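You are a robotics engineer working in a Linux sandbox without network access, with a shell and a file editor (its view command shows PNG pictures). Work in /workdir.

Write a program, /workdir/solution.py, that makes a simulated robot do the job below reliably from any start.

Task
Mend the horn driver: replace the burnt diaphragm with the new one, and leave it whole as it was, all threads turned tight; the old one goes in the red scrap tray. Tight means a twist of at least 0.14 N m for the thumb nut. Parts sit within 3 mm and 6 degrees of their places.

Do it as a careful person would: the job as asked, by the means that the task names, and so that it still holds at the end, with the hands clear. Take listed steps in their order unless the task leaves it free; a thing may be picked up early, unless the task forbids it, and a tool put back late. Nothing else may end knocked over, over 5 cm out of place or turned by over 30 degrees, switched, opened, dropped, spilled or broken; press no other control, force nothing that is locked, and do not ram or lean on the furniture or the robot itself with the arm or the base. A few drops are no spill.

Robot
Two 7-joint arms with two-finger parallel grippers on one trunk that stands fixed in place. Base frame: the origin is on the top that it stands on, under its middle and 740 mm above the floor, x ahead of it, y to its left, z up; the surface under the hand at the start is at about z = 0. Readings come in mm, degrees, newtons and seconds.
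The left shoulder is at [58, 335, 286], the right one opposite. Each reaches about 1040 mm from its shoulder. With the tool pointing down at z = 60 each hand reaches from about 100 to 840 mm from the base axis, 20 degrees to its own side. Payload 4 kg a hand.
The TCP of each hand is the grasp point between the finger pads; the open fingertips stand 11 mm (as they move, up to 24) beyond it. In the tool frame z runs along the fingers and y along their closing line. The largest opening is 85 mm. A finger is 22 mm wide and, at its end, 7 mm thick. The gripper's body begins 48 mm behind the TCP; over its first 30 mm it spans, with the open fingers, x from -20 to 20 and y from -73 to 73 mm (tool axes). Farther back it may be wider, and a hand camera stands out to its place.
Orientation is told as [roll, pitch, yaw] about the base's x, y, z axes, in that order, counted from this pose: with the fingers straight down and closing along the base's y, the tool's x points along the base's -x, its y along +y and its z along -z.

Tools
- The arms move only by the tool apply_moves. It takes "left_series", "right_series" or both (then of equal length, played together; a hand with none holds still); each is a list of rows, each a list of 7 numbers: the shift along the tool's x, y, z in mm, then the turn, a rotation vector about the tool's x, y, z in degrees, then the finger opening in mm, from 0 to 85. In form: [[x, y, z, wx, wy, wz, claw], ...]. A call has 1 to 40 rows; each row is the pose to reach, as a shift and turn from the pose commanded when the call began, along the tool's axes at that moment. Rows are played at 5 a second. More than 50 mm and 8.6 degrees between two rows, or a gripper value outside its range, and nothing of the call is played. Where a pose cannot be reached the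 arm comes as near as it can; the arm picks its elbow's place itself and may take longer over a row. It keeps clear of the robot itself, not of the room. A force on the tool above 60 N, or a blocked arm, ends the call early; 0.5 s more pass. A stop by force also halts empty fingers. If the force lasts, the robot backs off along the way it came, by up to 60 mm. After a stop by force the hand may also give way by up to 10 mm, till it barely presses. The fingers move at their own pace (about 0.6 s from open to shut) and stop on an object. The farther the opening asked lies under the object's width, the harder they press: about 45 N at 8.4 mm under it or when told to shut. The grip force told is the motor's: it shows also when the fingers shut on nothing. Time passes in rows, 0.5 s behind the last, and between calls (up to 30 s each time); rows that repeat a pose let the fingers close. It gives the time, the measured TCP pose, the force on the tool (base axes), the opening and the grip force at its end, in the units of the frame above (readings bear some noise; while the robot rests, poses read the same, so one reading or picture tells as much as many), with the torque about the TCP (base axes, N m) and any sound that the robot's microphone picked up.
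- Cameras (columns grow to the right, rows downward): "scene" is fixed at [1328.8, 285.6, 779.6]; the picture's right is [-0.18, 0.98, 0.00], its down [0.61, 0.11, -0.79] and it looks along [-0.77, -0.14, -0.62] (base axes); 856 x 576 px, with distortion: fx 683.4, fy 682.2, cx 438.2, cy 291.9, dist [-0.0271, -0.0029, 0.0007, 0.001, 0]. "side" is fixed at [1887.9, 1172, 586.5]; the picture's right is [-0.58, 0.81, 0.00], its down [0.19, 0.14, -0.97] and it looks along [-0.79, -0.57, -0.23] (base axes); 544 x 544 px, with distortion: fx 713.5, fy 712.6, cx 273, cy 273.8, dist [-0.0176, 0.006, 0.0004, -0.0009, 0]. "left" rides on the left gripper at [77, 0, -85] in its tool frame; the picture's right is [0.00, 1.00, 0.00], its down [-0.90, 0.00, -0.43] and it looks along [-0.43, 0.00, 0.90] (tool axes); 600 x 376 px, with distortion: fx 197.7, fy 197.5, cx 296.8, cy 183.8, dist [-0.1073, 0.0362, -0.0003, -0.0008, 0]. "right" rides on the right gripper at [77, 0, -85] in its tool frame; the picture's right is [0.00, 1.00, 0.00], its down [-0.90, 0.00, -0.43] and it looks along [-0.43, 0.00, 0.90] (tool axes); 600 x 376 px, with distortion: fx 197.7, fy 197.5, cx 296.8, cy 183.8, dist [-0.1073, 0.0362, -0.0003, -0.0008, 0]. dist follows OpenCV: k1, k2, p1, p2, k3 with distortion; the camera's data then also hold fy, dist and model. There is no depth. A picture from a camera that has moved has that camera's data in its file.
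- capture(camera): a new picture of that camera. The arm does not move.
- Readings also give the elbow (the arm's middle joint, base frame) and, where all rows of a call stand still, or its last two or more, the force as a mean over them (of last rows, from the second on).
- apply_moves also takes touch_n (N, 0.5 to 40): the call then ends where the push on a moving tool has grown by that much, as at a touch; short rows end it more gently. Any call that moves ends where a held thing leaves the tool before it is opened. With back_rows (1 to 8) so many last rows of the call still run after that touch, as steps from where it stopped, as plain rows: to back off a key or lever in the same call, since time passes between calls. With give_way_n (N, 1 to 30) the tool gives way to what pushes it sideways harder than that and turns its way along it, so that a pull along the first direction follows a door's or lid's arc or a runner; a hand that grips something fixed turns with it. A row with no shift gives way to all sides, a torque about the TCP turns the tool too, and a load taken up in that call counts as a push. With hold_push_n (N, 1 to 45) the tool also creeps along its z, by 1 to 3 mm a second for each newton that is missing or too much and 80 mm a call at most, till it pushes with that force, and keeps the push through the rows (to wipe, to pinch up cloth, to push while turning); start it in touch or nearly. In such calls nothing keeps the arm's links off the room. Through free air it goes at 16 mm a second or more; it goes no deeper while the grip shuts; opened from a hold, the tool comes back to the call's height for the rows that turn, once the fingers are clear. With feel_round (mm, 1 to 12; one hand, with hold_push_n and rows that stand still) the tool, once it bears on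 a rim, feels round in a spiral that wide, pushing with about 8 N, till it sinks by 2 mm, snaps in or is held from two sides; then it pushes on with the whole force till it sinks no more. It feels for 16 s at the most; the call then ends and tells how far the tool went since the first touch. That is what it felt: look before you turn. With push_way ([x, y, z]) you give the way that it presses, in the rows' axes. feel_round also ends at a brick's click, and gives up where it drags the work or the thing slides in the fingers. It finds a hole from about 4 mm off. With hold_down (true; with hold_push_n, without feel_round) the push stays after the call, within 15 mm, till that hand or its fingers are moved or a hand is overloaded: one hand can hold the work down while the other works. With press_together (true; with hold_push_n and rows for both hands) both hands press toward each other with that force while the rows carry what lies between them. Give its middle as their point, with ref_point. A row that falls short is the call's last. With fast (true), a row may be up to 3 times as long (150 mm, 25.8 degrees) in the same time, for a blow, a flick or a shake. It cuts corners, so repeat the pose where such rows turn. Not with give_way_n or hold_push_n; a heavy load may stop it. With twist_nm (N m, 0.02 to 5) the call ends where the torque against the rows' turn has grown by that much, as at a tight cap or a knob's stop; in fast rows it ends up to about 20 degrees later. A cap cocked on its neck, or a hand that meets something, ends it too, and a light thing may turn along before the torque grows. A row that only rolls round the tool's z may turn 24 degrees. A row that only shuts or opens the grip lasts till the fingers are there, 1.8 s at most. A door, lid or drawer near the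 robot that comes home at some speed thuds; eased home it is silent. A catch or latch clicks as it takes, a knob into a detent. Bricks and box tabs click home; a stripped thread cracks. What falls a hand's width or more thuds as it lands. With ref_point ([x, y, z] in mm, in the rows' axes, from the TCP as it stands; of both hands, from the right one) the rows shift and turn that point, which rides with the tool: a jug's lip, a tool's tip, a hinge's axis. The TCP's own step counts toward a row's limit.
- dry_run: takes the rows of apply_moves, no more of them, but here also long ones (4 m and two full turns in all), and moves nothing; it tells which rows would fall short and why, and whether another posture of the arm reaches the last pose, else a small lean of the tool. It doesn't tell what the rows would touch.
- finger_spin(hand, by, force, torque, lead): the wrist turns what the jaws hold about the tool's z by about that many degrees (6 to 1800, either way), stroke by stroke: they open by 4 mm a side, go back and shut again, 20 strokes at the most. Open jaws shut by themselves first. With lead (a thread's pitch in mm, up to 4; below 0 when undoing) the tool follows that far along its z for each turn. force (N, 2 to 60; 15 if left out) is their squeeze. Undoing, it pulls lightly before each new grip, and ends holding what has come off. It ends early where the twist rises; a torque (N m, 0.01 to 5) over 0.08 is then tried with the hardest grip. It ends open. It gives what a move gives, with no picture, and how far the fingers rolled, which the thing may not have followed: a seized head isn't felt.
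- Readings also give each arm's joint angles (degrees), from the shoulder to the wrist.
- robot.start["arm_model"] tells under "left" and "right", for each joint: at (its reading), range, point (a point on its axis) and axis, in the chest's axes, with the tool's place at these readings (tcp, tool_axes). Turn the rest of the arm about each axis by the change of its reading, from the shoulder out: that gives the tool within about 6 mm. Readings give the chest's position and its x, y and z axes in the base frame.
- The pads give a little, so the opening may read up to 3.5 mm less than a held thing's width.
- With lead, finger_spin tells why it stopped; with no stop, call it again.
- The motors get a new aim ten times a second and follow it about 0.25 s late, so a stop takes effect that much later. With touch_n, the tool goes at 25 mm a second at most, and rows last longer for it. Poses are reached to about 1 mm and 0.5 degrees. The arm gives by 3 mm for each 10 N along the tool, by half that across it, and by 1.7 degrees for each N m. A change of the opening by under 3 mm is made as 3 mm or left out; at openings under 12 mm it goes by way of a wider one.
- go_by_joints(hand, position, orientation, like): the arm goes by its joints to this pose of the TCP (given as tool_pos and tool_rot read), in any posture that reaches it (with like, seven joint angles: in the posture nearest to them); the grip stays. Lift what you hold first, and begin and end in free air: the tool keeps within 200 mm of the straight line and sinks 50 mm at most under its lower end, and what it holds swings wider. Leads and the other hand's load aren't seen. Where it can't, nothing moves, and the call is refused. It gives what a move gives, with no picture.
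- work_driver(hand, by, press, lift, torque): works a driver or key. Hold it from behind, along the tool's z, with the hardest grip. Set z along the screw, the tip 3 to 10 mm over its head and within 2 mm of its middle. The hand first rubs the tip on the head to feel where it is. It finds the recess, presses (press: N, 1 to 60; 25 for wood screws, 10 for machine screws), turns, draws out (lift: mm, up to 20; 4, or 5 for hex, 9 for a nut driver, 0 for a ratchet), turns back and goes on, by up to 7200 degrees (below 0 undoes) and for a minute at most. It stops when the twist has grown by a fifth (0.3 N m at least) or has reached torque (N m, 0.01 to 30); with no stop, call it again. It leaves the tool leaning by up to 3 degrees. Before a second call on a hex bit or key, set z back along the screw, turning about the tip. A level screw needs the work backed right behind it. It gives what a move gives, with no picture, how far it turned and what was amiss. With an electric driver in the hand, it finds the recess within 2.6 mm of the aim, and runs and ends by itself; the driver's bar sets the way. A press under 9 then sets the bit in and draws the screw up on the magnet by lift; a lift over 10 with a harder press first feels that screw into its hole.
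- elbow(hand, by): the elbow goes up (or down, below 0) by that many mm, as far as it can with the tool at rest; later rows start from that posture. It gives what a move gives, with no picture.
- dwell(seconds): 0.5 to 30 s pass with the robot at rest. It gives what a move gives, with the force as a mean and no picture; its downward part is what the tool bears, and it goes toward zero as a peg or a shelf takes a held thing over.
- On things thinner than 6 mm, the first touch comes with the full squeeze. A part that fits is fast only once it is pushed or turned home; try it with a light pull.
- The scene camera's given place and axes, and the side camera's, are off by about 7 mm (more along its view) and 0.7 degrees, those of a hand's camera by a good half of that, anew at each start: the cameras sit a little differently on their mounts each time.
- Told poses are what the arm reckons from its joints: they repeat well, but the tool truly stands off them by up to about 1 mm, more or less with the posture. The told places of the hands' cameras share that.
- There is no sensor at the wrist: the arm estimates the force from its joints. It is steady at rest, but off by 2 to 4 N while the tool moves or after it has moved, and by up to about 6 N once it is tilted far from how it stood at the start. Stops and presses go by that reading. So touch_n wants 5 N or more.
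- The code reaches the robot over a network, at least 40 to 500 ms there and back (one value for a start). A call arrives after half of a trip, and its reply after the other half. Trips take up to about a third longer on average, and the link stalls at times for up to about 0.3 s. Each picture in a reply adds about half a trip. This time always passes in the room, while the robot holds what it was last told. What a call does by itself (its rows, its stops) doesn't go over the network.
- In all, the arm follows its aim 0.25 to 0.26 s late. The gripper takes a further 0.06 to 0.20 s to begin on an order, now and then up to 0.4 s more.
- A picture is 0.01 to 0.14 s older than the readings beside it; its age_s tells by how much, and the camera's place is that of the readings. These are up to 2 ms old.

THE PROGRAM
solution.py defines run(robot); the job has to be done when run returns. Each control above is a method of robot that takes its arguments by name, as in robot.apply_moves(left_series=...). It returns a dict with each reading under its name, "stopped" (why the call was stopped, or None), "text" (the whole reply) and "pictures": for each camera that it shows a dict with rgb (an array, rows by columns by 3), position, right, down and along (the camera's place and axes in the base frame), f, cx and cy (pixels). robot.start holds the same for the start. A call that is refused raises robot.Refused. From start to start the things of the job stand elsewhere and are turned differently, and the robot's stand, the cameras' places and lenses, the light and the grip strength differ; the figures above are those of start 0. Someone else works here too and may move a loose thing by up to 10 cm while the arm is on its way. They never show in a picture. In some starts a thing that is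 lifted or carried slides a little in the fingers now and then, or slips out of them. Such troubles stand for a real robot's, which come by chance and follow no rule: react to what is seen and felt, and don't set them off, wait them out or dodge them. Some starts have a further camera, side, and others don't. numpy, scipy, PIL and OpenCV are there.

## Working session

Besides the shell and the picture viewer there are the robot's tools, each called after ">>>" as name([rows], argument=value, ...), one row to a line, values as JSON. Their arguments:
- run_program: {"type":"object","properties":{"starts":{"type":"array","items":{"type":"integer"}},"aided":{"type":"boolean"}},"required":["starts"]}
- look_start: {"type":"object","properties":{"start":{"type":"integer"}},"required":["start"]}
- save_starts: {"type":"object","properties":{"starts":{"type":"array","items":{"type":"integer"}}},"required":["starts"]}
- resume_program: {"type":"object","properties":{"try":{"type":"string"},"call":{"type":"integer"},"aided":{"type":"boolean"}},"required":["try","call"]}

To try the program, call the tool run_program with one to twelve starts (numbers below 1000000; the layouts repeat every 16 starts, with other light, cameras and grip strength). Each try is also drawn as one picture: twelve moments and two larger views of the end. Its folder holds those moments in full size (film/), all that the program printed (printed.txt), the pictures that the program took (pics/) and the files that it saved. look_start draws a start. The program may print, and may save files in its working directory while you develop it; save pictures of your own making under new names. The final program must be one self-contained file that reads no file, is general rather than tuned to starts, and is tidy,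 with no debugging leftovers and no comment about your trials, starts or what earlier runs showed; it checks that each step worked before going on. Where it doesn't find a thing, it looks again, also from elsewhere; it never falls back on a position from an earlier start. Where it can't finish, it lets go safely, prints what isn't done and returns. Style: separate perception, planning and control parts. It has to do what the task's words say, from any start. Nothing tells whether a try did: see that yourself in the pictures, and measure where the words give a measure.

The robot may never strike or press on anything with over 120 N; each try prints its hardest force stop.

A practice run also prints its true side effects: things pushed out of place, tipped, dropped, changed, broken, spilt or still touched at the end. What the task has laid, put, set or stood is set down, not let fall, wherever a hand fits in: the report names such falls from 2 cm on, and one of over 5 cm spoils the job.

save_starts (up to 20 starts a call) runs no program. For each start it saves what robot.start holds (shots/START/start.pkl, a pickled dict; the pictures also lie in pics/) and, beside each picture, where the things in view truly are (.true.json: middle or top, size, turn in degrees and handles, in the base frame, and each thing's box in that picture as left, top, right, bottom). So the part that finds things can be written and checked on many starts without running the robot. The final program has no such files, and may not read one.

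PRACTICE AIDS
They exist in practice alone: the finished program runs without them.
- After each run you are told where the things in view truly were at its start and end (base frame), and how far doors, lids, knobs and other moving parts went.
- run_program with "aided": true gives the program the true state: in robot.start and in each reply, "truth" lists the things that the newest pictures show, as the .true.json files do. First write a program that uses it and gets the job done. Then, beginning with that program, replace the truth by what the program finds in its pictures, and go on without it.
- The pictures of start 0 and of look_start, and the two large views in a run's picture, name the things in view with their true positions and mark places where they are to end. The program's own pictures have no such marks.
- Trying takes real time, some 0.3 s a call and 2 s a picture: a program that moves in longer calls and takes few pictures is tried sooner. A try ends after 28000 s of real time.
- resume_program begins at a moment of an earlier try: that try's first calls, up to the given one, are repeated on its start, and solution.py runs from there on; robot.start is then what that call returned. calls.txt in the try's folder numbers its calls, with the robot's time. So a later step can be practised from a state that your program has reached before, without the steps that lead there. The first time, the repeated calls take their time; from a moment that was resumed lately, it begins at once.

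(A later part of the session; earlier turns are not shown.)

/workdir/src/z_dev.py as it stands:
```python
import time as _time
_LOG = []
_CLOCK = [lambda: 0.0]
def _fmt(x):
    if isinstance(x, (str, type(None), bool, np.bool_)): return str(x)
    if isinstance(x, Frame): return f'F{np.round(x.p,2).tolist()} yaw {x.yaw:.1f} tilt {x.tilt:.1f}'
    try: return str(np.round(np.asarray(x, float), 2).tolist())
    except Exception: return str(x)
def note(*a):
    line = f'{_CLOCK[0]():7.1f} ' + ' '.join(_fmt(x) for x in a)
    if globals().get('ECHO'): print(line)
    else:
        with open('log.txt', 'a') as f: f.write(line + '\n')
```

View /tmp/a.png

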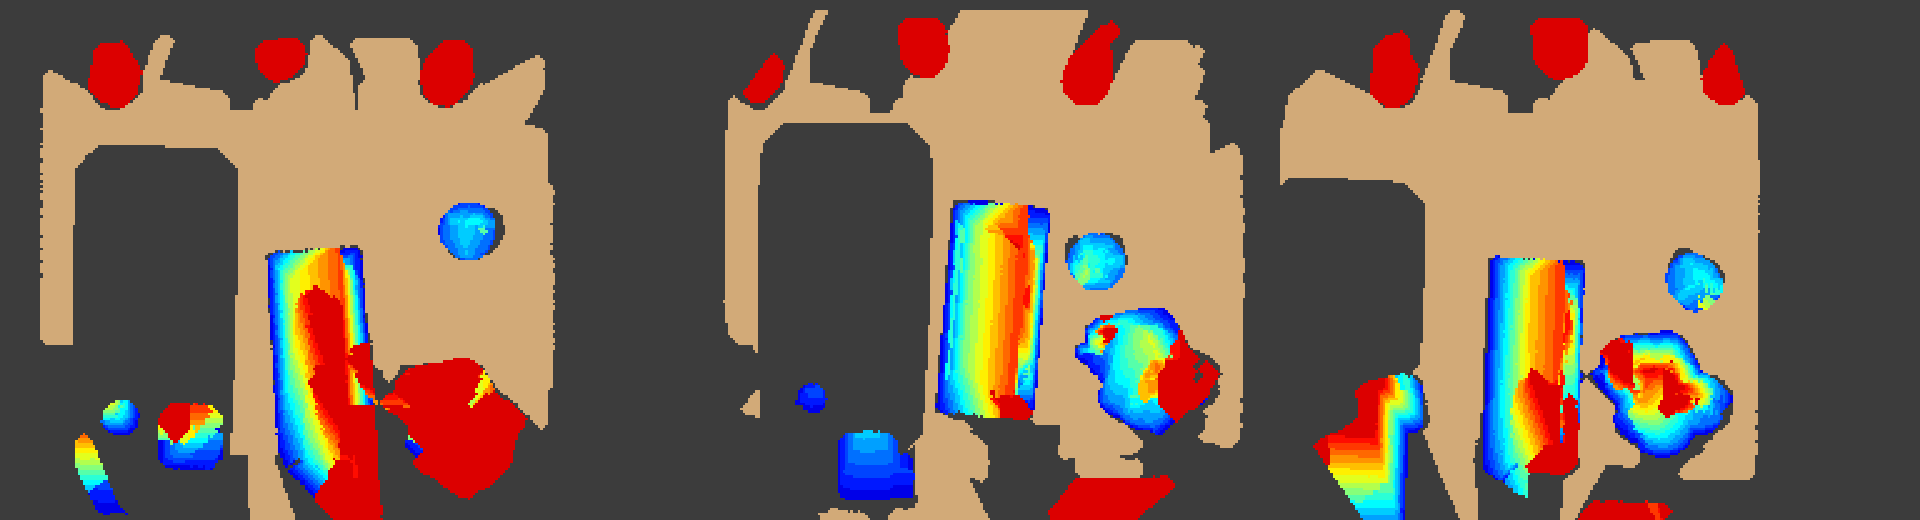

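```bash
cd /workdir && ls && wc -l src/* && cat dev/build.py && cat src/a_geometry.py src/b_parts.py
```

```text
__pycache__
dev
pics
runs
shots
solution.py
src
start0
  134 src/a_geometry.py
  118 src/b_parts.py
  524 src/c_perception.py
  393 src/d_planning.py
  191 src/e_control.py
  560 src/f_job.py
   13 src/z_dev.py
   30 src/z_hooks.py
 1963 total
import sys,re
parts=['a_geometry','b_parts','c_perception','d_planning','e_control','f_job']
src='\n\n'.join(open(f'/workdir/src/{n}.py').read().strip('\n')+'\n' for n in parts)
if 'final' in sys.argv:
    src=''.join(l for l in src.splitlines(True) if not re.match(r'\s*note\(',l))
else:
    src+='\n\n'+open('/workdir/src/z_dev.py').read()+open('/workdir/src/z_hooks.py').read()
    for extra in sys.argv[1:]: src+=open(extra).read()
compile(src,'solution.py','exec'); open('/workdir/solution.py','w').write(src); print(len(src.splitlines()),'lines')
"""Mend the horn driver: swap its burnt diaphragm for the new one and close it up tight.

Parts: geometry, perception, planning, control and the job. Units are mm, degrees and newtons.
"""
from contextlib import suppress
from copy import copy
from dataclasses import dataclass, replace
from itertools import product

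import cv2
import numpy as np
from scipy import ndimage
from scipy.optimize import least_squares
from scipy.spatial.transform import Rotation


class Trouble(Exception):
    """A step did not work; the message says which and how."""


# ======================================================================================
# Geometry
# ======================================================================================

UP = np.array([0.0, 0.0, 1.0])
TOOL_DOWN = np.diag([-1.0, 1.0, -1.0])


def turn(rotvec):
    return Rotation.from_rotvec(rotvec, degrees=True).as_matrix()


def rotvec(matrix):
    return Rotation.from_matrix(matrix).as_rotvec(degrees=True)


def wrap(angle, period=360.0):
    return (angle + period / 2) % period - period / 2


def polar(radius, angle, z=0.0):
    a = np.radians(angle)
    return np.stack(np.broadcast_arrays(radius * np.cos(a), radius * np.sin(a), z), -1)


def bearing(vector):
    vector = np.asarray(vector)
    return np.degrees(np.arctan2(vector[..., 1], vector[..., 0]))


def length(vector):
    return np.linalg.norm(vector, axis=-1)


def span(a, b):
    """Distance on the table between two points."""
    return length(np.asarray(a)[..., :2] - np.asarray(b)[..., :2])


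def tipping(axis):
    """Rotation vector of the shortest turn that takes the vertical to this unit axis."""
    normal = np.cross(UP, axis)
    return normal / max(length(normal), 1e-9) * np.degrees(np.arccos(np.clip(axis[2], -1, 1)))


@dataclass
class Frame:
    """A rigid placement: origin p and axes R."""
    p: np.ndarray
    R: np.ndarray

    @staticmethod
    def upright(p, yaw=0.0):
        return Frame(np.array(p, float), turn(UP * yaw))

    def __call__(self, points):
        return np.asarray(points) @ self.R.T + self.p

    def __matmul__(self, other):
        return Frame(self(other.p), self.R @ other.R)

    def inverse(self):
        return Frame(-self.R.T @ self.p, self.R.T)

    def shifted(self, change):
        """Moved by change[:3] and turned about its origin by change[3:], in the outer axes."""
        return Frame(self.p + change[:3], turn(change[3:]) @ self.R)

    @property
    def yaw(self):
        return bearing((turn(-tipping(self.R[:, 2])) @ self.R)[:, 0])

    @property
    def tilt(self):
        return length(tipping(self.R[:, 2]))


# A tool pose is [x, y, z, yaw, lean_x, lean_y]: fingers down and turned by yaw, which counts
# whole turns of the wrist, then tipped by the lean, a level rotation vector.

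def tool_pose(p, yaw, lean=(0.0, 0.0)):
    return np.array([*p, yaw, *lean[:2]], float)


def tool_axes(pose):
    pose = np.asarray(pose)
    lean = np.concatenate([pose[..., 4:], np.zeros_like(pose[..., :1])], -1)
    return turn(lean) @ turn(pose[..., 3:4] * UP) @ TOOL_DOWN


def tool_frame(pose):
    return Frame(pose[:3], tool_axes(pose))


def pose_of(frame, near_yaw):
    """The tool pose of a frame, with the yaw that lies nearest to near_yaw."""
    upright = Frame(frame.p, frame.R @ TOOL_DOWN)
    return tool_pose(frame.p, near_yaw + wrap(upright.yaw - near_yaw), tipping(upright.R[:, 2]))


def raised(pose, by):
    return pose + np.array([0, 0, by, 0, 0, 0])


def between(waypoints, step, turn_step):
    """Poses along straight legs through the waypoints, without the first."""
    poses = []
    for a, b in zip(waypoints, waypoints[1:]):
        change = b - a
        count = np.ceil(max(length(change[:3]) / step, length(change[3:]) / turn_step, 1e-6))
        poses += [a + change * k / count for k in range(1, int(count) + 1)]
    return np.array(poses)


@dataclass(frozen=True)
class Round:
    """An upright cylinder of a part, in the part's own frame, and the cue that shows its edge."""
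    cue: str
    radius: float
    foot: float
    top: float
    x: float = 0.0
    y: float = 0.0

    def at(self, point):
        return replace(self, foot=self.foot + point[2], top=self.top + point[2],
                       x=self.x + point[0], y=self.y + point[1])

    def rim(self, angles, z):
        return polar(self.radius, angles, z) + [self.x, self.y, 0]

    def holds(self, points, margin):
        return ((span(points, (self.x, self.y)) < self.radius + margin)
                & (points[..., 2] > self.foot - margin) & (points[..., 2] < self.top + margin))

    def edges(self, eye):
        """Samples of the edges that show from eye: points, tangents and outward directions."""
        angles = np.linspace(0, 360, int(np.clip(4 * self.radius, 20, 120)), endpoint=False)
        radial, along = polar(1, angles), polar(1, angles + 90)
        if self.foot == self.top or self.cue == 'steel':
            return self.rim(angles, self.top), along, radial
        centre = np.array([self.x, self.y, (self.foot + self.top) / 2])
        flank_seen = ((eye - self.rim(angles, 0)) * radial).sum(1) > 0
        pieces = []
        for z, end_seen in ((self.top, eye[2] > self.top), (self.foot, eye[2] < self.foot)):
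            keep = flank_seen != end_seen
            pieces.append((self.rim(angles[keep], z), along[keep], self.rim(angles[keep], z) - centre))
        if span(eye, centre) > self.radius:
            heights = np.arange(self.foot + 1.5, self.top - 1, 1.5)
            ones = np.ones((len(heights), 1))
            spread = np.degrees(np.arccos(self.radius / span(eye, centre)))
            for angle in bearing(eye - centre) + np.array([-spread, spread]):
                pieces.append((self.rim(angle, heights), ones * UP, ones * polar(1, angle)))
        return tuple(np.concatenate(column) for column in zip(*pieces))


@dataclass(frozen=True)
class Oblong(Round):
    """A level rectangle; radius is that of a disc of about its area."""
    half_sides: tuple = (0.0, 0.0)

    def edges(self, eye):
        pieces = []
        for k in range(4):
            outward, along = polar(1, 90.0 * k), polar(1, 90.0 * k + 90)
            steps = np.linspace(-0.65, 0.65, 6 + int(self.radius / 3))[:, None] * self.half_sides[1 - k % 2]
            points = outward * self.half_sides[k % 2] + steps * along + [self.x, self.y, self.top]
            pieces.append((points, 0 * points + along, 0 * points + outward))
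        return tuple(np.concatenate(column) for column in zip(*pieces))


@dataclass(frozen=True)
class Kind:
    """Shape of a part (origin: the middle of its foot) and how the fingers take it."""
    name: str
    rounds: tuple          # the first is the one to look for
    marks: tuple = ()      # rounds off the axis, which tell the yaw
    period: float = 360.0  # yaw after which it looks the same
    width: float = 0.0     # between the pads
    grip_height: float = 0.0
    gap: float = 0.0       # finger opening to come and go with
    entry: float = 0.0     # how far it sinks onto the driver from the first contact

    @property
    def radius(self):
        return max(r.radius for r in self.rounds)

    @property
    def height(self):
        return max(r.top for r in self.rounds + self.marks)

    @property
    def shape(self):
        """The rounds whose edges can be seen."""
        return self.rounds + (() if isinstance(self.rounds[0], Oblong) else self.marks)


PLATE_TOP, FLANGE_TOP, STUD_TOP = 52.0, 57.0, 67.0
THREAD_START = 62.2
PITCH = 0.8
THREAD_TURN = 360 * (THREAD_START - FLANGE_TOP) / PITCH
STUDS = polar(42.0, np.array([90.0, 210.0, 330.0]))
MAT_TOP, TRAY_FLOOR, HOLDER_TOP = 12.0, 15.0, 20.0

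NUT = Kind('thumb nut', (Round('brass', 10.8, 15, 28), Round('brass', 6, 0, 15)),
           width=21.2, grip_height=41.0, gap=33.0, entry=STUD_TOP - THREAD_START)
COVER = Kind('cover', (Round('blue', 52, 0, 5), Round(None, 30.5, 5, 19)),
             tuple(Round('hole', 3, 5, 5).at(stud) for stud in STUDS), 120.0,
             width=60.8, grip_height=28.0, gap=74.0, entry=STUD_TOP - PLATE_TOP)
DIAPHRAGM = Kind('diaphragm', (Round('black', 25, 0, 12),),
                 (Oblong('red', 5, 13, 13, 0, -20.5, (5.5, 4.3)),),
                 width=50.0, grip_height=26.5, gap=62.0, entry=4.0)
TRAY = Kind('scrap tray', (Oblong('red', 58, 21, 21, 0, 0, (57.5, 50)),),
            tuple(Round('red', 6, 21, 21, x, y) for x in (-49, 49) for y in (-41, 41)), 180.0)
OPEN_DRIVER = Kind('horn driver', (Round('steel', 54.5, 46, PLATE_TOP), Round('black', 57.5, 0, 46)),
                   (Round('red', 3.8, PLATE_TOP, PLATE_TOP, 0, -37),))


def closed_driver(nuts_on):
    """The driver with its cover on, and a nut on each stud whose flag is set."""
    marks = []
    for stud, on in zip(STUDS, nuts_on):
        marks.append(NUT.rounds[0].at(stud + UP * FLANGE_TOP) if on
                     else Round('stud', 2.4, FLANGE_TOP, STUD_TOP - 0.5).at(stud))
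    return Kind('horn driver', tuple(r.at(UP * PLATE_TOP) for r in COVER.rounds), tuple(marks), 120.0)


def fingertip(opening):
    """How far the fingertips stand beyond the TCP: the fingers swing on 57 mm links."""
    return np.sqrt(57.0 ** 2 - (opening / 2 - 5.5) ** 2) - 32.4
```

```bash
cd /workdir && cat src/c_perception.py
```

```text
# ======================================================================================
# Perception
# ======================================================================================

def ramp(x, low, high):
    return np.clip((x - low) / (high - low), 0, 1)


def colour_channels(rgb, blur):
    """Logs of red over blue, of green over the other two, and of brightness."""
    red, green, blue = np.moveaxis(np.log(cv2.GaussianBlur(rgb, (0, 0), blur) + 6), -1, 0)
    return np.stack([red - blue, green - (red + blue) / 2, (red + green + blue) / 3], -1)


class Camera:
    """A hand camera: its place on the tool, and how the table's wood looks through it."""

    def __init__(self, picture, tool):
        axes = np.array([picture['right'], picture['down'], picture['along']], float).T
        told = Frame(np.array(picture['position'], float), turn(rotvec(axes)))
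        self.mount = tool.inverse() @ told
        self.calibrated = False
        self.wood = None

    def learn_wood(self, views):
        """Wood is the warmest of the common, bright colours on the table's plane."""
        sheet = grid((100, 800), (-500, 500), 8)
        colours = np.concatenate([view.sample(colour_channels(view.rgb, 1.2), sheet)[view.shows(sheet)]
                                  for view in views])
        colours = colours[colours[:, 2] > np.percentile(colours[:, 2], 30)]
        self.wood = np.median(colours[colours[:, 0] > np.percentile(colours[:, 0], 65)], 0)
        for _ in range(5):
            self.wood = np.median(colours[(np.abs(colours - self.wood) < [0.15, 0.08, 0.35]).all(1)], 0)


class View:
    """A picture from a hand camera, with the tool's frame and finger opening when it was taken."""

    def __init__(self, picture, camera, tool, opening):
        self.rgb = np.asarray(picture['rgb'], np.float32)
        self.focal = np.array([picture['f'], picture.get('fy', picture['f'])])
        self.centre = np.array([picture['cx'], picture['cy']])
        self.dist = picture.get('dist', np.zeros(5))
        self.camera, self.tool, self.opening = camera, tool, opening
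        self.hidden = np.zeros(self.rgb.shape[:2], bool)
        self._masks = None

    def past(self, rounds, frame):
        """The same view without the pixels that a thing in front covers."""
        other = copy(self)
        other.hidden = ndimage.binary_dilation(silhouette(self, rounds, frame), iterations=5)
        return other

    @property
    def eye(self):
        return self.tool @ self.camera.mount

    def project(self, points, eye=None):
        local = (eye or self.eye).inverse()(points)
        depth = np.maximum(local[..., 2], 1e-3)
        x, y = np.clip(local[..., 0] / depth, -3, 3), np.clip(local[..., 1] / depth, -3, 3)
        k1, k2, p1, p2, k3 = self.dist
        r2 = x * x + y * y
        gain = 1 + k1 * r2 + k2 * r2 ** 2 + k3 * r2 ** 3
        bent = np.stack([x * gain + 2 * p1 * x * y + p2 * (r2 + 2 * x * x),
                         y * gain + p1 * (r2 + 2 * y * y) + 2 * p2 * x * y], -1)
        return bent * self.focal + self.centre

    def shows(self, points):
        """Which points are inside the picture and not behind the hand's own fingers."""
        pixels = self.project(points)
        clipped = np.clip(pixels, 3, np.array(self.rgb.shape[1::-1]) - 4)
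        inside = (clipped == pixels).all(-1) & ~self.hidden[np.int32(clipped[..., 1]), np.int32(clipped[..., 0])]
        start = self.camera.mount.p
        ray = self.tool.inverse()(points) - start
        across = np.maximum(-ray[..., 0], 1e-6)
        enter = (start[0] - 13) / across
        past_tips = (fingertip(self.opening) + 1 - start[2]) / np.maximum(ray[..., 2], 1e-6)
        leave = np.minimum(np.minimum((start[0] + 13) / across, past_tips), 1)
        finger = np.abs(start[1] + leave * ray[..., 1]) > self.opening / 2 - 1.5
        palm = start[2] + enter * ray[..., 2] < -30
        return inside & ~((enter < leave) & (finger | palm))

    def sample(self, image, points):
        """The image's values at a sheet of points (rows by columns by 3)."""
        pixels = self.project(points).astype(np.float32)
        return cv2.remap(image, pixels[..., 0], pixels[..., 1], cv2.INTER_LINEAR)

    def mask(self, name):
        """How much each pixel looks like the named material, from 0 to 1."""
        if self._masks is None:
            self._masks = self._classify()
        return self._masks[name]

    def _classify(self):
        warm, green, light = np.moveaxis(colour_channels(self.rgb, 0.7) - self.camera.wood, -1, 0)
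        woody = (np.abs(warm) < 0.12) & (np.abs(green) < 0.05) & (light > -0.7)
        light = light - (np.median(light[woody]) if woody.mean() > 0.03 else 0)
        blue = ramp(-warm, 0.85, 1.05) * ramp(-green, -0.1, -0.04)
        red = ramp(warm / 2 - green, 0.3, 0.6)
        black = ramp(-light, 0.1, 1.0) * (1 - blue) * (1 - red)
        masks = {
            'wood': ((warm > -0.14 - 0.45 * np.maximum(light, 0)) & (warm < 0.2)
                     & (np.abs(green) < 0.07) & (light > -0.9)),
            'mat': (np.abs(warm + 0.77) < 0.16) & (np.abs(green + 0.04) < 0.06) & (light > -0.6),
            'blue': blue, 'red': red, 'black': black, 'stud': 1 - ramp(-warm, 0.7, 1.1),
            'brass': ramp(warm / 2 + green, 0.1, 0.28) * (1 - red),
            'steel': np.maximum(ramp(-warm, 0.2, 0.35) * (1 - blue), red),
            'hole': ramp(cv2.GaussianBlur(self.rgb[..., 2], (0, 0), 6) / (self.rgb[..., 2] + 6), 1.1, 1.8),
        }
        return {name: np.float32(mask) for name, mask in masks.items()}


def grid(xs, ys, step, z=0.0):
    x, y = np.meshgrid(np.arange(xs[0], xs[1] + 1e-6, step), np.arange(ys[0], ys[1] + 1e-6, step),
                       indexing='ij')
    return np.stack([x, y, np.full_like(x, z)], -1)


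def band_mean(values, seen, inner, outer, step):
    """Mean of the seen values in a ring round each cell, and the share of the ring that is seen."""
    reach = int(outer / step) + 1
    distance = length(grid((-reach, reach), (-reach, reach), 1)) * step
    kernel = np.float32((distance >= inner) & (distance <= outer))
    total, share = (cv2.filter2D(np.float32(image), -1, kernel / kernel.sum(),
                                 borderType=cv2.BORDER_CONSTANT) for image in (values * seen, seen))
    return total / np.maximum(share, 0.3), share


def likeness(view, kind, sheet, step):
    """For each cell of a level sheet: how well the kind's main round would fit there (up to 1)."""
    main = kind.rounds[0]
    seen = view.shows(sheet)
    values = view.sample(view.mask(main.cue), sheet)
    hollow = 0.68 * main.radius if kind is DIAPHRAGM else 0
    inside, share = band_mean(values, seen, hollow, main.radius, step)
    outside, _ = band_mean(values, seen, main.radius + 2, 1.2 * main.radius + 6, step)
    score = inside - outside
    if kind is DIAPHRAGM:
        tab, _ = band_mean(view.sample(view.mask('red'), sheet), seen, hollow, main.radius, step)
        score = score * (0.4 + 0.6 * ramp(tab, 0.005, 0.025))
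    return score * (share > 0.55)


def spot(view, kind, near, reach, others=()):
    """The likeliest place of a part's foot within reach of near, and its likeness."""
    step = 1.0 if kind.radius < 30 and reach < 80 else 2.0
    extent = reach + 1.3 * kind.radius + 8
    sheet = grid(near[0] + np.array([-extent, extent]), near[1] + np.array([-extent, extent]),
                 step, near[2] + kind.rounds[0].top)
    score = likeness(view, kind, sheet, step) * (span(sheet, near) < reach)
    for other in others:
        score *= span(sheet, other) > 1.5 * kind.radius
    best = np.unravel_index(np.argmax(score), score.shape)
    return np.array([*sheet[best][:2], near[2]]), score[best]


def find_yaw(view, kind, place, near_yaw):
    """The yaw at which the kind's marks show best, and how well they show (up to 1)."""
    yaws = near_yaw + np.arange(-kind.period / 2, kind.period / 2, 1.0)
    if len({mark.cue for mark in kind.marks}) > 1:
        yaws = near_yaw + np.arange(-180.0, 180.0)
    patch = np.concatenate([polar(r, np.arange(0, 360, 30)) for r in (0.35, 0.8)])
    total = 0
    for mark in kind.marks:
        local = patch * mark.radius + [mark.x, mark.y, (mark.top if mark.cue != 'stud' else mark.top - 4)]
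        points = place + np.einsum('aij,kj->aki', turn(yaws[:, None] * UP), local)
        total = total + (view.sample(view.mask(mark.cue), points) * view.shows(points)).mean(1)
    total = total / len(kind.marks)
    best = np.argmax(ndimage.gaussian_filter1d(total, 1.5, mode='wrap'))
    return yaws[best], total[best]


def outline(rounds, eye):
    """For each round, its edge samples that stand out against something else as seen from eye."""
    for one in rounds:
        if one.cue is None:
            continue
        points, tangents, outward = one.edges(eye)
        toward = (eye - points) / length(eye - points)[:, None]
        keep = np.ones(len(points), bool)
        for other in rounds:
            if other is not one and other.top > other.foot:
                steps = np.arange(-30 if other.cue == one.cue else 2, 50, 1.5)
                keep &= ~other.holds(points[:, None] + steps[:, None] * toward[:, None], 0.3).any(1)
        yield one, points[keep], tangents[keep], outward[keep]


def edge_strength(profiles, cue):
    """How sharply the cue's colour ends along each profile, going outward."""
    def fall(values):
        return -4 * ndimage.gaussian_filter1d(values, 2.6, axis=1, order=1)

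    red, green, blue = np.moveaxis(profiles, -1, 0)
    if cue == 'steel':
        return length(fall(profiles))
    return fall({'blue': lambda: blue - red,
                 'stud': lambda: red - blue,
                 'hole': lambda: -blue,
                 'red': lambda: red - green,
                 'black': lambda: -profiles.max(-1),
                 'brass': lambda: 0.3 * green - blue}[cue]())


@dataclass
class Edges:
    """Model points (part frame), the pixels where their edges were found, and edge normals."""
    points: np.ndarray
    pixels: np.ndarray
    normals: np.ndarray
    sought: int

    def misses(self, view, frame, eye=None):
        return ((view.project(frame(self.points), eye) - self.pixels) * self.normals).sum(1)


def find_edges(view, rounds, frame, reach):
    """Look for each edge of the model across its expected place, up to reach pixels away."""
    found, sought = [], 0
    for one, points, tangents, outward in outline(rounds, frame.inverse()(view.eye.p)):
        seen = view.shows(frame(points + 1.5 * outward / length(outward)[:, None]))
        points, tangents, outward = points[seen], tangents[seen], outward[seen]
        if not len(points):
            continue
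        pixels = view.project(frame(points))
        along = view.project(frame(points + 0.01 * tangents)) - pixels
        along /= np.maximum(length(along), 1e-9)[:, None]
        normals = along[:, ::-1] * [1, -1]
        normals *= np.sign(((view.project(frame(points + 0.01 * outward)) - pixels) * normals).sum(1))[:, None]
        limit = min(reach, max(2.5, 0.7 * one.radius))
        offsets = np.arange(-limit - 2, limit + 2.01, 0.25)
        lines = pixels[:, None] + offsets[:, None] * normals[:, None]
        profiles = np.mean([cv2.remap(view.rgb, np.float32(lines + side * along[:, None]), None,
                                      cv2.INTER_LINEAR, borderMode=cv2.BORDER_REPLICATE)
                            for side in (-0.8, 0, 0.8)], 0)
        strength, offsets = edge_strength(profiles, one.cue)[:, 8:-8], offsets[8:-8]
        peak = np.clip(strength.argmax(1), 1, len(offsets) - 2)
        before, at, after = (strength[np.arange(len(peak)), peak + k] for k in (-1, 0, 1))
        good = (at >= before) & (at >= after) & (at > 3)
        shift = offsets[peak] + 0.125 * (before - after) / np.minimum(before - 2 * at + after, -1e-6)
        found.append((points[good], (pixels + shift[:, None] * normals)[good], normals[good]))
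        sought += len(points)
    if not found:
        return Edges(np.zeros((0, 3)), np.zeros((0, 2)), np.zeros((0, 2)), 0)
    return Edges(*(np.concatenate(column) for column in zip(*found)), sought)


def fit(views, rounds, frame, freedom, axes=np.eye(3), reaches=(6, 4, 2.5, 2)):
    """Refine a part's frame on its edges. freedom: the expected error of its three shifts and
    three turns along axes (0: fixed). Returns the frame and the share of its edges that agree."""
    spread = np.array(freedom, float)
    free = spread > 0

    def moved(x):
        change = np.zeros(6)
        change[free] = x
        return frame.shifted(np.concatenate([axes @ change[:3], axes @ change[3:]]))

    def misses(x):
        now = moved(x)
        return np.concatenate([e.misses(v, now) for v, e in zip(views, edges)])

    x = np.zeros(free.sum())
    for reach in reaches:
        edges = [find_edges(view, rounds, moved(x), reach) for view in views]
        soft = max(0.35, reach / 6)
        x = least_squares(lambda x: np.concatenate([robust(misses(x), soft), x / spread[free]]), x).x
    return moved(x), (np.abs(misses(x)) < 1).sum() / max(sum(e.sought for e in edges), 1)


def robust(misses, scale):
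    """Residuals whose squares are the Cauchy loss of the misses."""
    return np.sign(misses) * np.sqrt(np.log1p((misses / scale) ** 2))


def calibrate(camera, views, rounds, frames, floor):
    """Correct the camera's mount so that all views agree on one part, which each of them saw at
    the matching one of frames. Returns the part's frame, or None if the views don't agree."""
    told, part = camera.mount, Frame(np.array([*np.mean([f.p for f in frames], 0)[:2], floor]), frames[0].R)
    spread = np.array([4, 4, 4, 0.5, 0.5, 0.5, 20, 20, 0.5, 20])

    def placed(x):
        return told.shifted(x[:6]), part.shifted(np.array([*x[6:9], 0, 0, x[9]]))

    def misses(x):
        mount, frame = placed(x)
        return np.concatenate([e.misses(v, frame, v.tool @ mount) for v, e in zip(views, edges)])

    x = np.zeros(10)
    for reach, soft in ((2.5, 3.0), (3, 0.6), (2, 0.35), (2, 0.35)):
        edges = [find_edges(view, rounds, frame, reach) for view, frame in zip(views, frames)]
        x = least_squares(lambda x: np.concatenate([robust(misses(x), soft), 2 * x / spread]), x).x
        camera.mount, frame = placed(x)
        frames = [frame] * len(views)
    support = [(np.abs(e.misses(v, frame)) < 1).sum() / max(e.sought, 1) for v, e in zip(views, edges)]
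    note('calibrate', x, support)
    camera.calibrated = min(support) > 0.4
    if not camera.calibrated:
        camera.mount = told
    return frame if camera.calibrated else None


def measure(views, kind, near, reach, others=()):
    """The frame of an upright thing that stands at near's height and within reach of it, or None."""
    place, score = spot(views[0], kind, near.p, reach, others)
    if score < 0.2:
        return None
    yaw, shown = find_yaw(views[0], kind, place, near.yaw) if kind.marks else (near.yaw, 1)
    freedom = (5, 5, 0 if views[0].camera.calibrated else 6, 0, 0, 5 * bool(kind.marks))
    frame, support = fit(views, kind.shape, Frame.upright(place, yaw), freedom, reaches=(9, 6, 4, 2.5, 2))
    note('measure', kind.name, frame.p, frame.yaw, score, shown, support)
    return frame if support > 0.45 and shown > 0.3 else None


def blob(view, cue, point, radius):
    """The pixels of the cue's colour that hang together and lie nearest to a point."""
    mask = cv2.morphologyEx(np.uint8(view.mask(cue) > 0.5), cv2.MORPH_CLOSE, np.ones((3, 3)))
    labels, _ = ndimage.label(cv2.morphologyEx(mask, cv2.MORPH_OPEN, np.ones((3, 3))))
    near = labels[silhouette(view, (Round(cue, radius, -radius, radius),), Frame.upright(point))]
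    near = near[near > 0]
    return labels == np.bincount(near).argmax() if len(near) else None


def silhouette(view, rounds, frame):
    image = np.zeros(view.rgb.shape[:2], np.uint8)
    angles = np.arange(0, 360, 15)
    for one in rounds:
        pixels = view.project(frame(np.concatenate([one.rim(angles, one.foot), one.rim(angles, one.top)])))
        cv2.fillConvexPoly(image, cv2.convexHull(np.int32(pixels * 8)), 1, shift=3)
    return image > 0


def middle(image):
    return np.argwhere(image).mean(0)[::-1]


def nut_postures():
    """Frames of a nut at rest on z = 0 with its head over the origin: erect, upside down, lying."""
    lying = Frame(np.array([21.5, 0, NUT.radius]), turn([0, -90, 0]))
    return ([Frame.upright([0, 0, 0]), Frame(NUT.height * UP, turn([0, 180, 0]))]
            + [Frame.upright([0, 0, 0], yaw) @ lying for yaw in range(0, 360, 20)])


def recognise_nut(views, head, floor_at):
    """The frame of the nut whose head is near this point, in whatever posture it rests, or None."""
    blobs = [blob(view, 'brass', head, 14) for view in views]
    if any(b is None for b in blobs):
        return None
    middles = [middle(b) for b in blobs]
    centre = least_squares(lambda p: np.concatenate([v.project(p) - m for v, m in zip(views, middles)]), head).x
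    floor = floor_at(centre - 12 * UP)
    ranked = []
    for posture in nut_postures():
        offset = posture([0, 0, 18.5])
        z = centre[2] - offset[2] if floor is None else floor
        frame = Frame.upright([*(centre - offset)[:2], z]) @ posture
        shapes = [silhouette(view, NUT.rounds, frame) for view in views]
        ranked.append((np.mean([(s & b).sum() / (s | b).sum() for s, b in zip(shapes, blobs)]), frame))
    overlap, frame = max(ranked, key=lambda pair: pair[0])
    lies = 45 < frame.tilt < 135
    frame, support = fit(views, NUT.rounds, frame, (3, 3, 4 * (floor is None), 0, 0, 15 * lies))
    note('nut', frame.p, frame.tilt, centre, [r[0] for r in ranked[:2]], max(r[0] for r in ranked[2:]), support)
    return frame if overlap > 0.5 and support > 0.4 else None


def recognise_disc(views, kind, near, floor_at):
    """The frame of the cover or a diaphragm near this frame, also where it rests high or aslant."""
    best, best_support = None, 0.45
    for z in dict.fromkeys(np.round([near.p[2], 0, MAT_TOP, HOLDER_TOP, 35, PLATE_TOP, 65])):
        ray = near.p + kind.rounds[0].top * UP - views[0].eye.p
        guess = near.p + ray * (z - near.p[2]) / ray[2]
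        place, _ = spot(views[0], kind, guess, 15)
        yaw, shown = find_yaw(views[0], kind, place, near.yaw)
        if shown < 0.3:
            continue
        frame, support = fit(views, kind.shape, Frame.upright(place, yaw), (5, 5, 5, 5, 5, 5), reaches=(9, 6, 4, 2.5, 2))
        note('disc', kind.name, z, frame.p, frame.yaw, frame.tilt, shown, support)
        if support > best_support:
            best, best_support = frame, support
        if support > 0.7:
            break
    if best is None or best.tilt > 4:
        return best
    floor = floor_at(best.p)
    z = floor if floor is not None and abs(floor - best.p[2]) < 3 else best.p[2]
    return fit(views, kind.shape, Frame.upright([*best.p[:2], z], best.yaw), (2, 2, 0, 0, 0, 2), reaches=(3, 2))[0]


def in_fingers(view, kind, hold):
    """Check a held part against its expected frame in the tool. Returns the frame as seen, and
    whether it still sits well enough in the fingers to be fitted."""
    spin = 3 * bool(kind.marks)
    seen, support = fit([view], kind.shape, view.tool @ hold, (2, 1, 2, 0, 3, spin), view.tool.R)
    seen = view.tool.inverse() @ seen
    slide, tipped = seen.p - hold.p, rotvec(seen.R @ hold.R.T)
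    close, _ = fit([view], kind.shape, view.tool @ hold, (0.3, 1, 0.3, 0, 0.3, spin), view.tool.R, (2.5, 2))
    close = view.tool.inverse() @ close
    note('held', kind.name, hold.p, slide, tipped, support, close.p - hold.p, rotvec(close.R @ hold.R.T))
    if support < 0.4:
        return hold, False
    if length(slide) > 2.5 or abs(tipped[1]) > 4:
        return seen, False
    return close, True


def is_burnt(view, frame):
    """A sound diaphragm's dome shines; a burnt one is hardly brighter than its black ring."""
    def shine(radii):
        points = frame(polar(radii[:, None], np.arange(0, 360, 10), DIAPHRAGM.rounds[0].top))
        return view.sample(view.rgb[..., 2], points) + 6

    dome, ring = np.percentile(shine(np.arange(2, 15)), 85), np.median(shine(np.arange(18, 24)))
    note('shine', dome, ring)
    return dome < 2.2 * ring


def shows_nut(view, frame):
    points = frame(polar(np.array([[2], [5], [8]]), np.arange(0, 360, 30), NUT.height))
    return view.sample(np.maximum(view.mask('brass'), np.float32(view.rgb[..., 1] > 240)), points).mean() > 0.4


def shows_seated(view, frame):
    """Whether a diaphragm's red tab is where it has to be if the diaphragm is at this frame."""
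    seen, support = fit([view], DIAPHRAGM.marks, frame, (3, 3, 0, 0, 0, 0))
    note('seated', seen.p - frame.p, support)
    return support > 0.6 and span(seen.p, frame.p) < 1.8


def is_bare(view, place, radius):
    """Whether nothing but wood is to be seen round a place on the table."""
    sheet = place + grid((-radius, radius), (-radius, radius), 2)
    other = (view.sample(view.mask('wood'), sheet) < 0.5) & view.shows(sheet) & (span(sheet, place) < radius)
    note('bare', place, ndimage.binary_opening(other, iterations=2).sum())
    return ndimage.binary_opening(other, iterations=2).sum() < 30


def convex_patch(cells):
    """The convex outline of the largest patch of set cells, filled."""
    cells = ndimage.binary_closing(ndimage.binary_opening(cells, iterations=4), iterations=4)
    labels, count = ndimage.label(cells)
    filled = np.zeros(cells.shape, np.uint8)
    if count:
        patch = np.argwhere(labels == 1 + np.argmax(np.bincount(labels.ravel())[1:]))
        cv2.fillConvexPoly(filled, cv2.convexHull(np.int32(patch[:, ::-1])), 1)
    return filled > 0


class Table:
    """What the survey views tell of the table: where it is bare and how high things stand on it."""
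    STEP, XS, YS, LEVELS = 5.0, (-100.0, 1100.0), (-800.0, 800.0), np.arange(20.0, 300.0, 15.0)

    def __init__(self, views):
        self.views = views
        self.cells = grid(self.XS, self.YS, self.STEP)
        mat = convex_patch(self._votes([view.mask('mat') for view in views]) > 1.5)
        self.mat = ndimage.binary_dilation(mat, iterations=4)
        bare = [self._bare_pixels(view) for view in views]
        votes = self._votes(bare)
        self.extent = convex_patch(votes > 1.5)
        self.wood = ndimage.binary_opening(votes > 2.5, iterations=2) & self.extent & ~self.mat
        covered = (votes < 0.7) & ndimage.binary_erosion(self.extent, iterations=4)
        covered = ndimage.binary_closing(ndimage.binary_opening(covered, iterations=2), iterations=2)
        self.covered = ndimage.binary_dilation(ndimage.binary_fill_holes(covered))
        self.heights = self._carve([cv2.erode(image, np.ones((5, 5))) for image in bare])

    def _votes(self, images):
        sheet = self.cells + 4 * UP
        return sum(view.sample(image, sheet) * view.shows(sheet) for view, image in zip(self.views, images))

    def _bare_pixels(self, view):
        """Pixels of wood, and those of the mat's colour that lie on the mat."""
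        on_mat = np.zeros(view.rgb.shape[:2], np.float32)
        points = self.cells[self.mat]
        for x, y in view.project(points[view.shows(points)]):
            on_mat[int(y), int(x)] = 1
        bare = np.maximum(view.mask('wood'), view.mask('mat') * cv2.dilate(on_mat, np.ones((5, 5))))
        bare = cv2.morphologyEx(bare, cv2.MORPH_CLOSE, np.ones((3, 3)))
        return cv2.morphologyEx(bare, cv2.MORPH_OPEN, np.ones((5, 5)))

    def _carve(self, bare):
        """Air is free where a ray through it ends on bare table; the rest may be an obstacle."""
        heights = np.zeros(self.covered.shape)
        standing = self.covered
        for z in self.LEVELS:
            sheet = self.cells + z * UP
            free = np.any([view.sample(image, sheet) > 0.5 for view, image in zip(self.views, bare)], 0)
            standing = ~free & self.covered & ndimage.binary_dilation(standing, iterations=3)
            heights[standing] = z + 15
        return heights

    def candidates(self, kind, foot):
        """Places where the views agree on a thing of this kind that stands alone, likeliest first."""
        sheet = grid(self.XS, self.YS, self.STEP / 2, foot + kind.rounds[0].top)
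        scores = [cv2.dilate(likeness(view, kind, sheet, self.STEP / 2), np.ones((7, 7)))[::2, ::2]
                  for view in self.views]
        alone, _ = band_mean(self.heights < 90, np.ones(self.covered.shape),
                             kind.radius + 20, kind.radius + 45, self.STEP)
        score = np.sort(scores, 0)[-3:].mean(0) * ramp(alone, 0.45, 0.7)
        score = ndimage.gaussian_filter(score * ndimage.binary_dilation(self.covered, iterations=2), 1)
        places = []
        while score.max() > 0.12 and len(places) < 3:
            places.append(self.cells.reshape(-1, 3)[np.argmax(score)] + foot * UP)
            score = score * (span(self.cells, places[-1]) > kind.radius + 30)
        return places

    def overlooks(self, place):
        """Points from above which the slopes that tall things turn to a place can be made out,
        each with the bearing toward that place."""
        offsets = (self.cells - place)[self.heights > 130] * [1, 1, 0]
        offsets = offsets[(length(offsets) > 90) & (length(offsets) < 210)]
        points = []
        while len(offsets):
            nearest = offsets[np.argmin(length(offsets))]
            points += [(place + nearest + polar(beyond, bearing(nearest)), bearing(-nearest)) for beyond in (50, 120)]
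            offsets = offsets[np.abs(wrap(bearing(offsets) - bearing(nearest))) > 65]
        return points

    def at(self, image, points):
        """Values of a map of the table under the points."""
        index = (np.asarray(points)[..., :2] - self.cells[0, 0, :2]) / self.STEP
        index = np.clip(np.round(index).astype(int), 0, np.array(image.shape) - 1)
        return image[index[..., 0], index[..., 1]]
```

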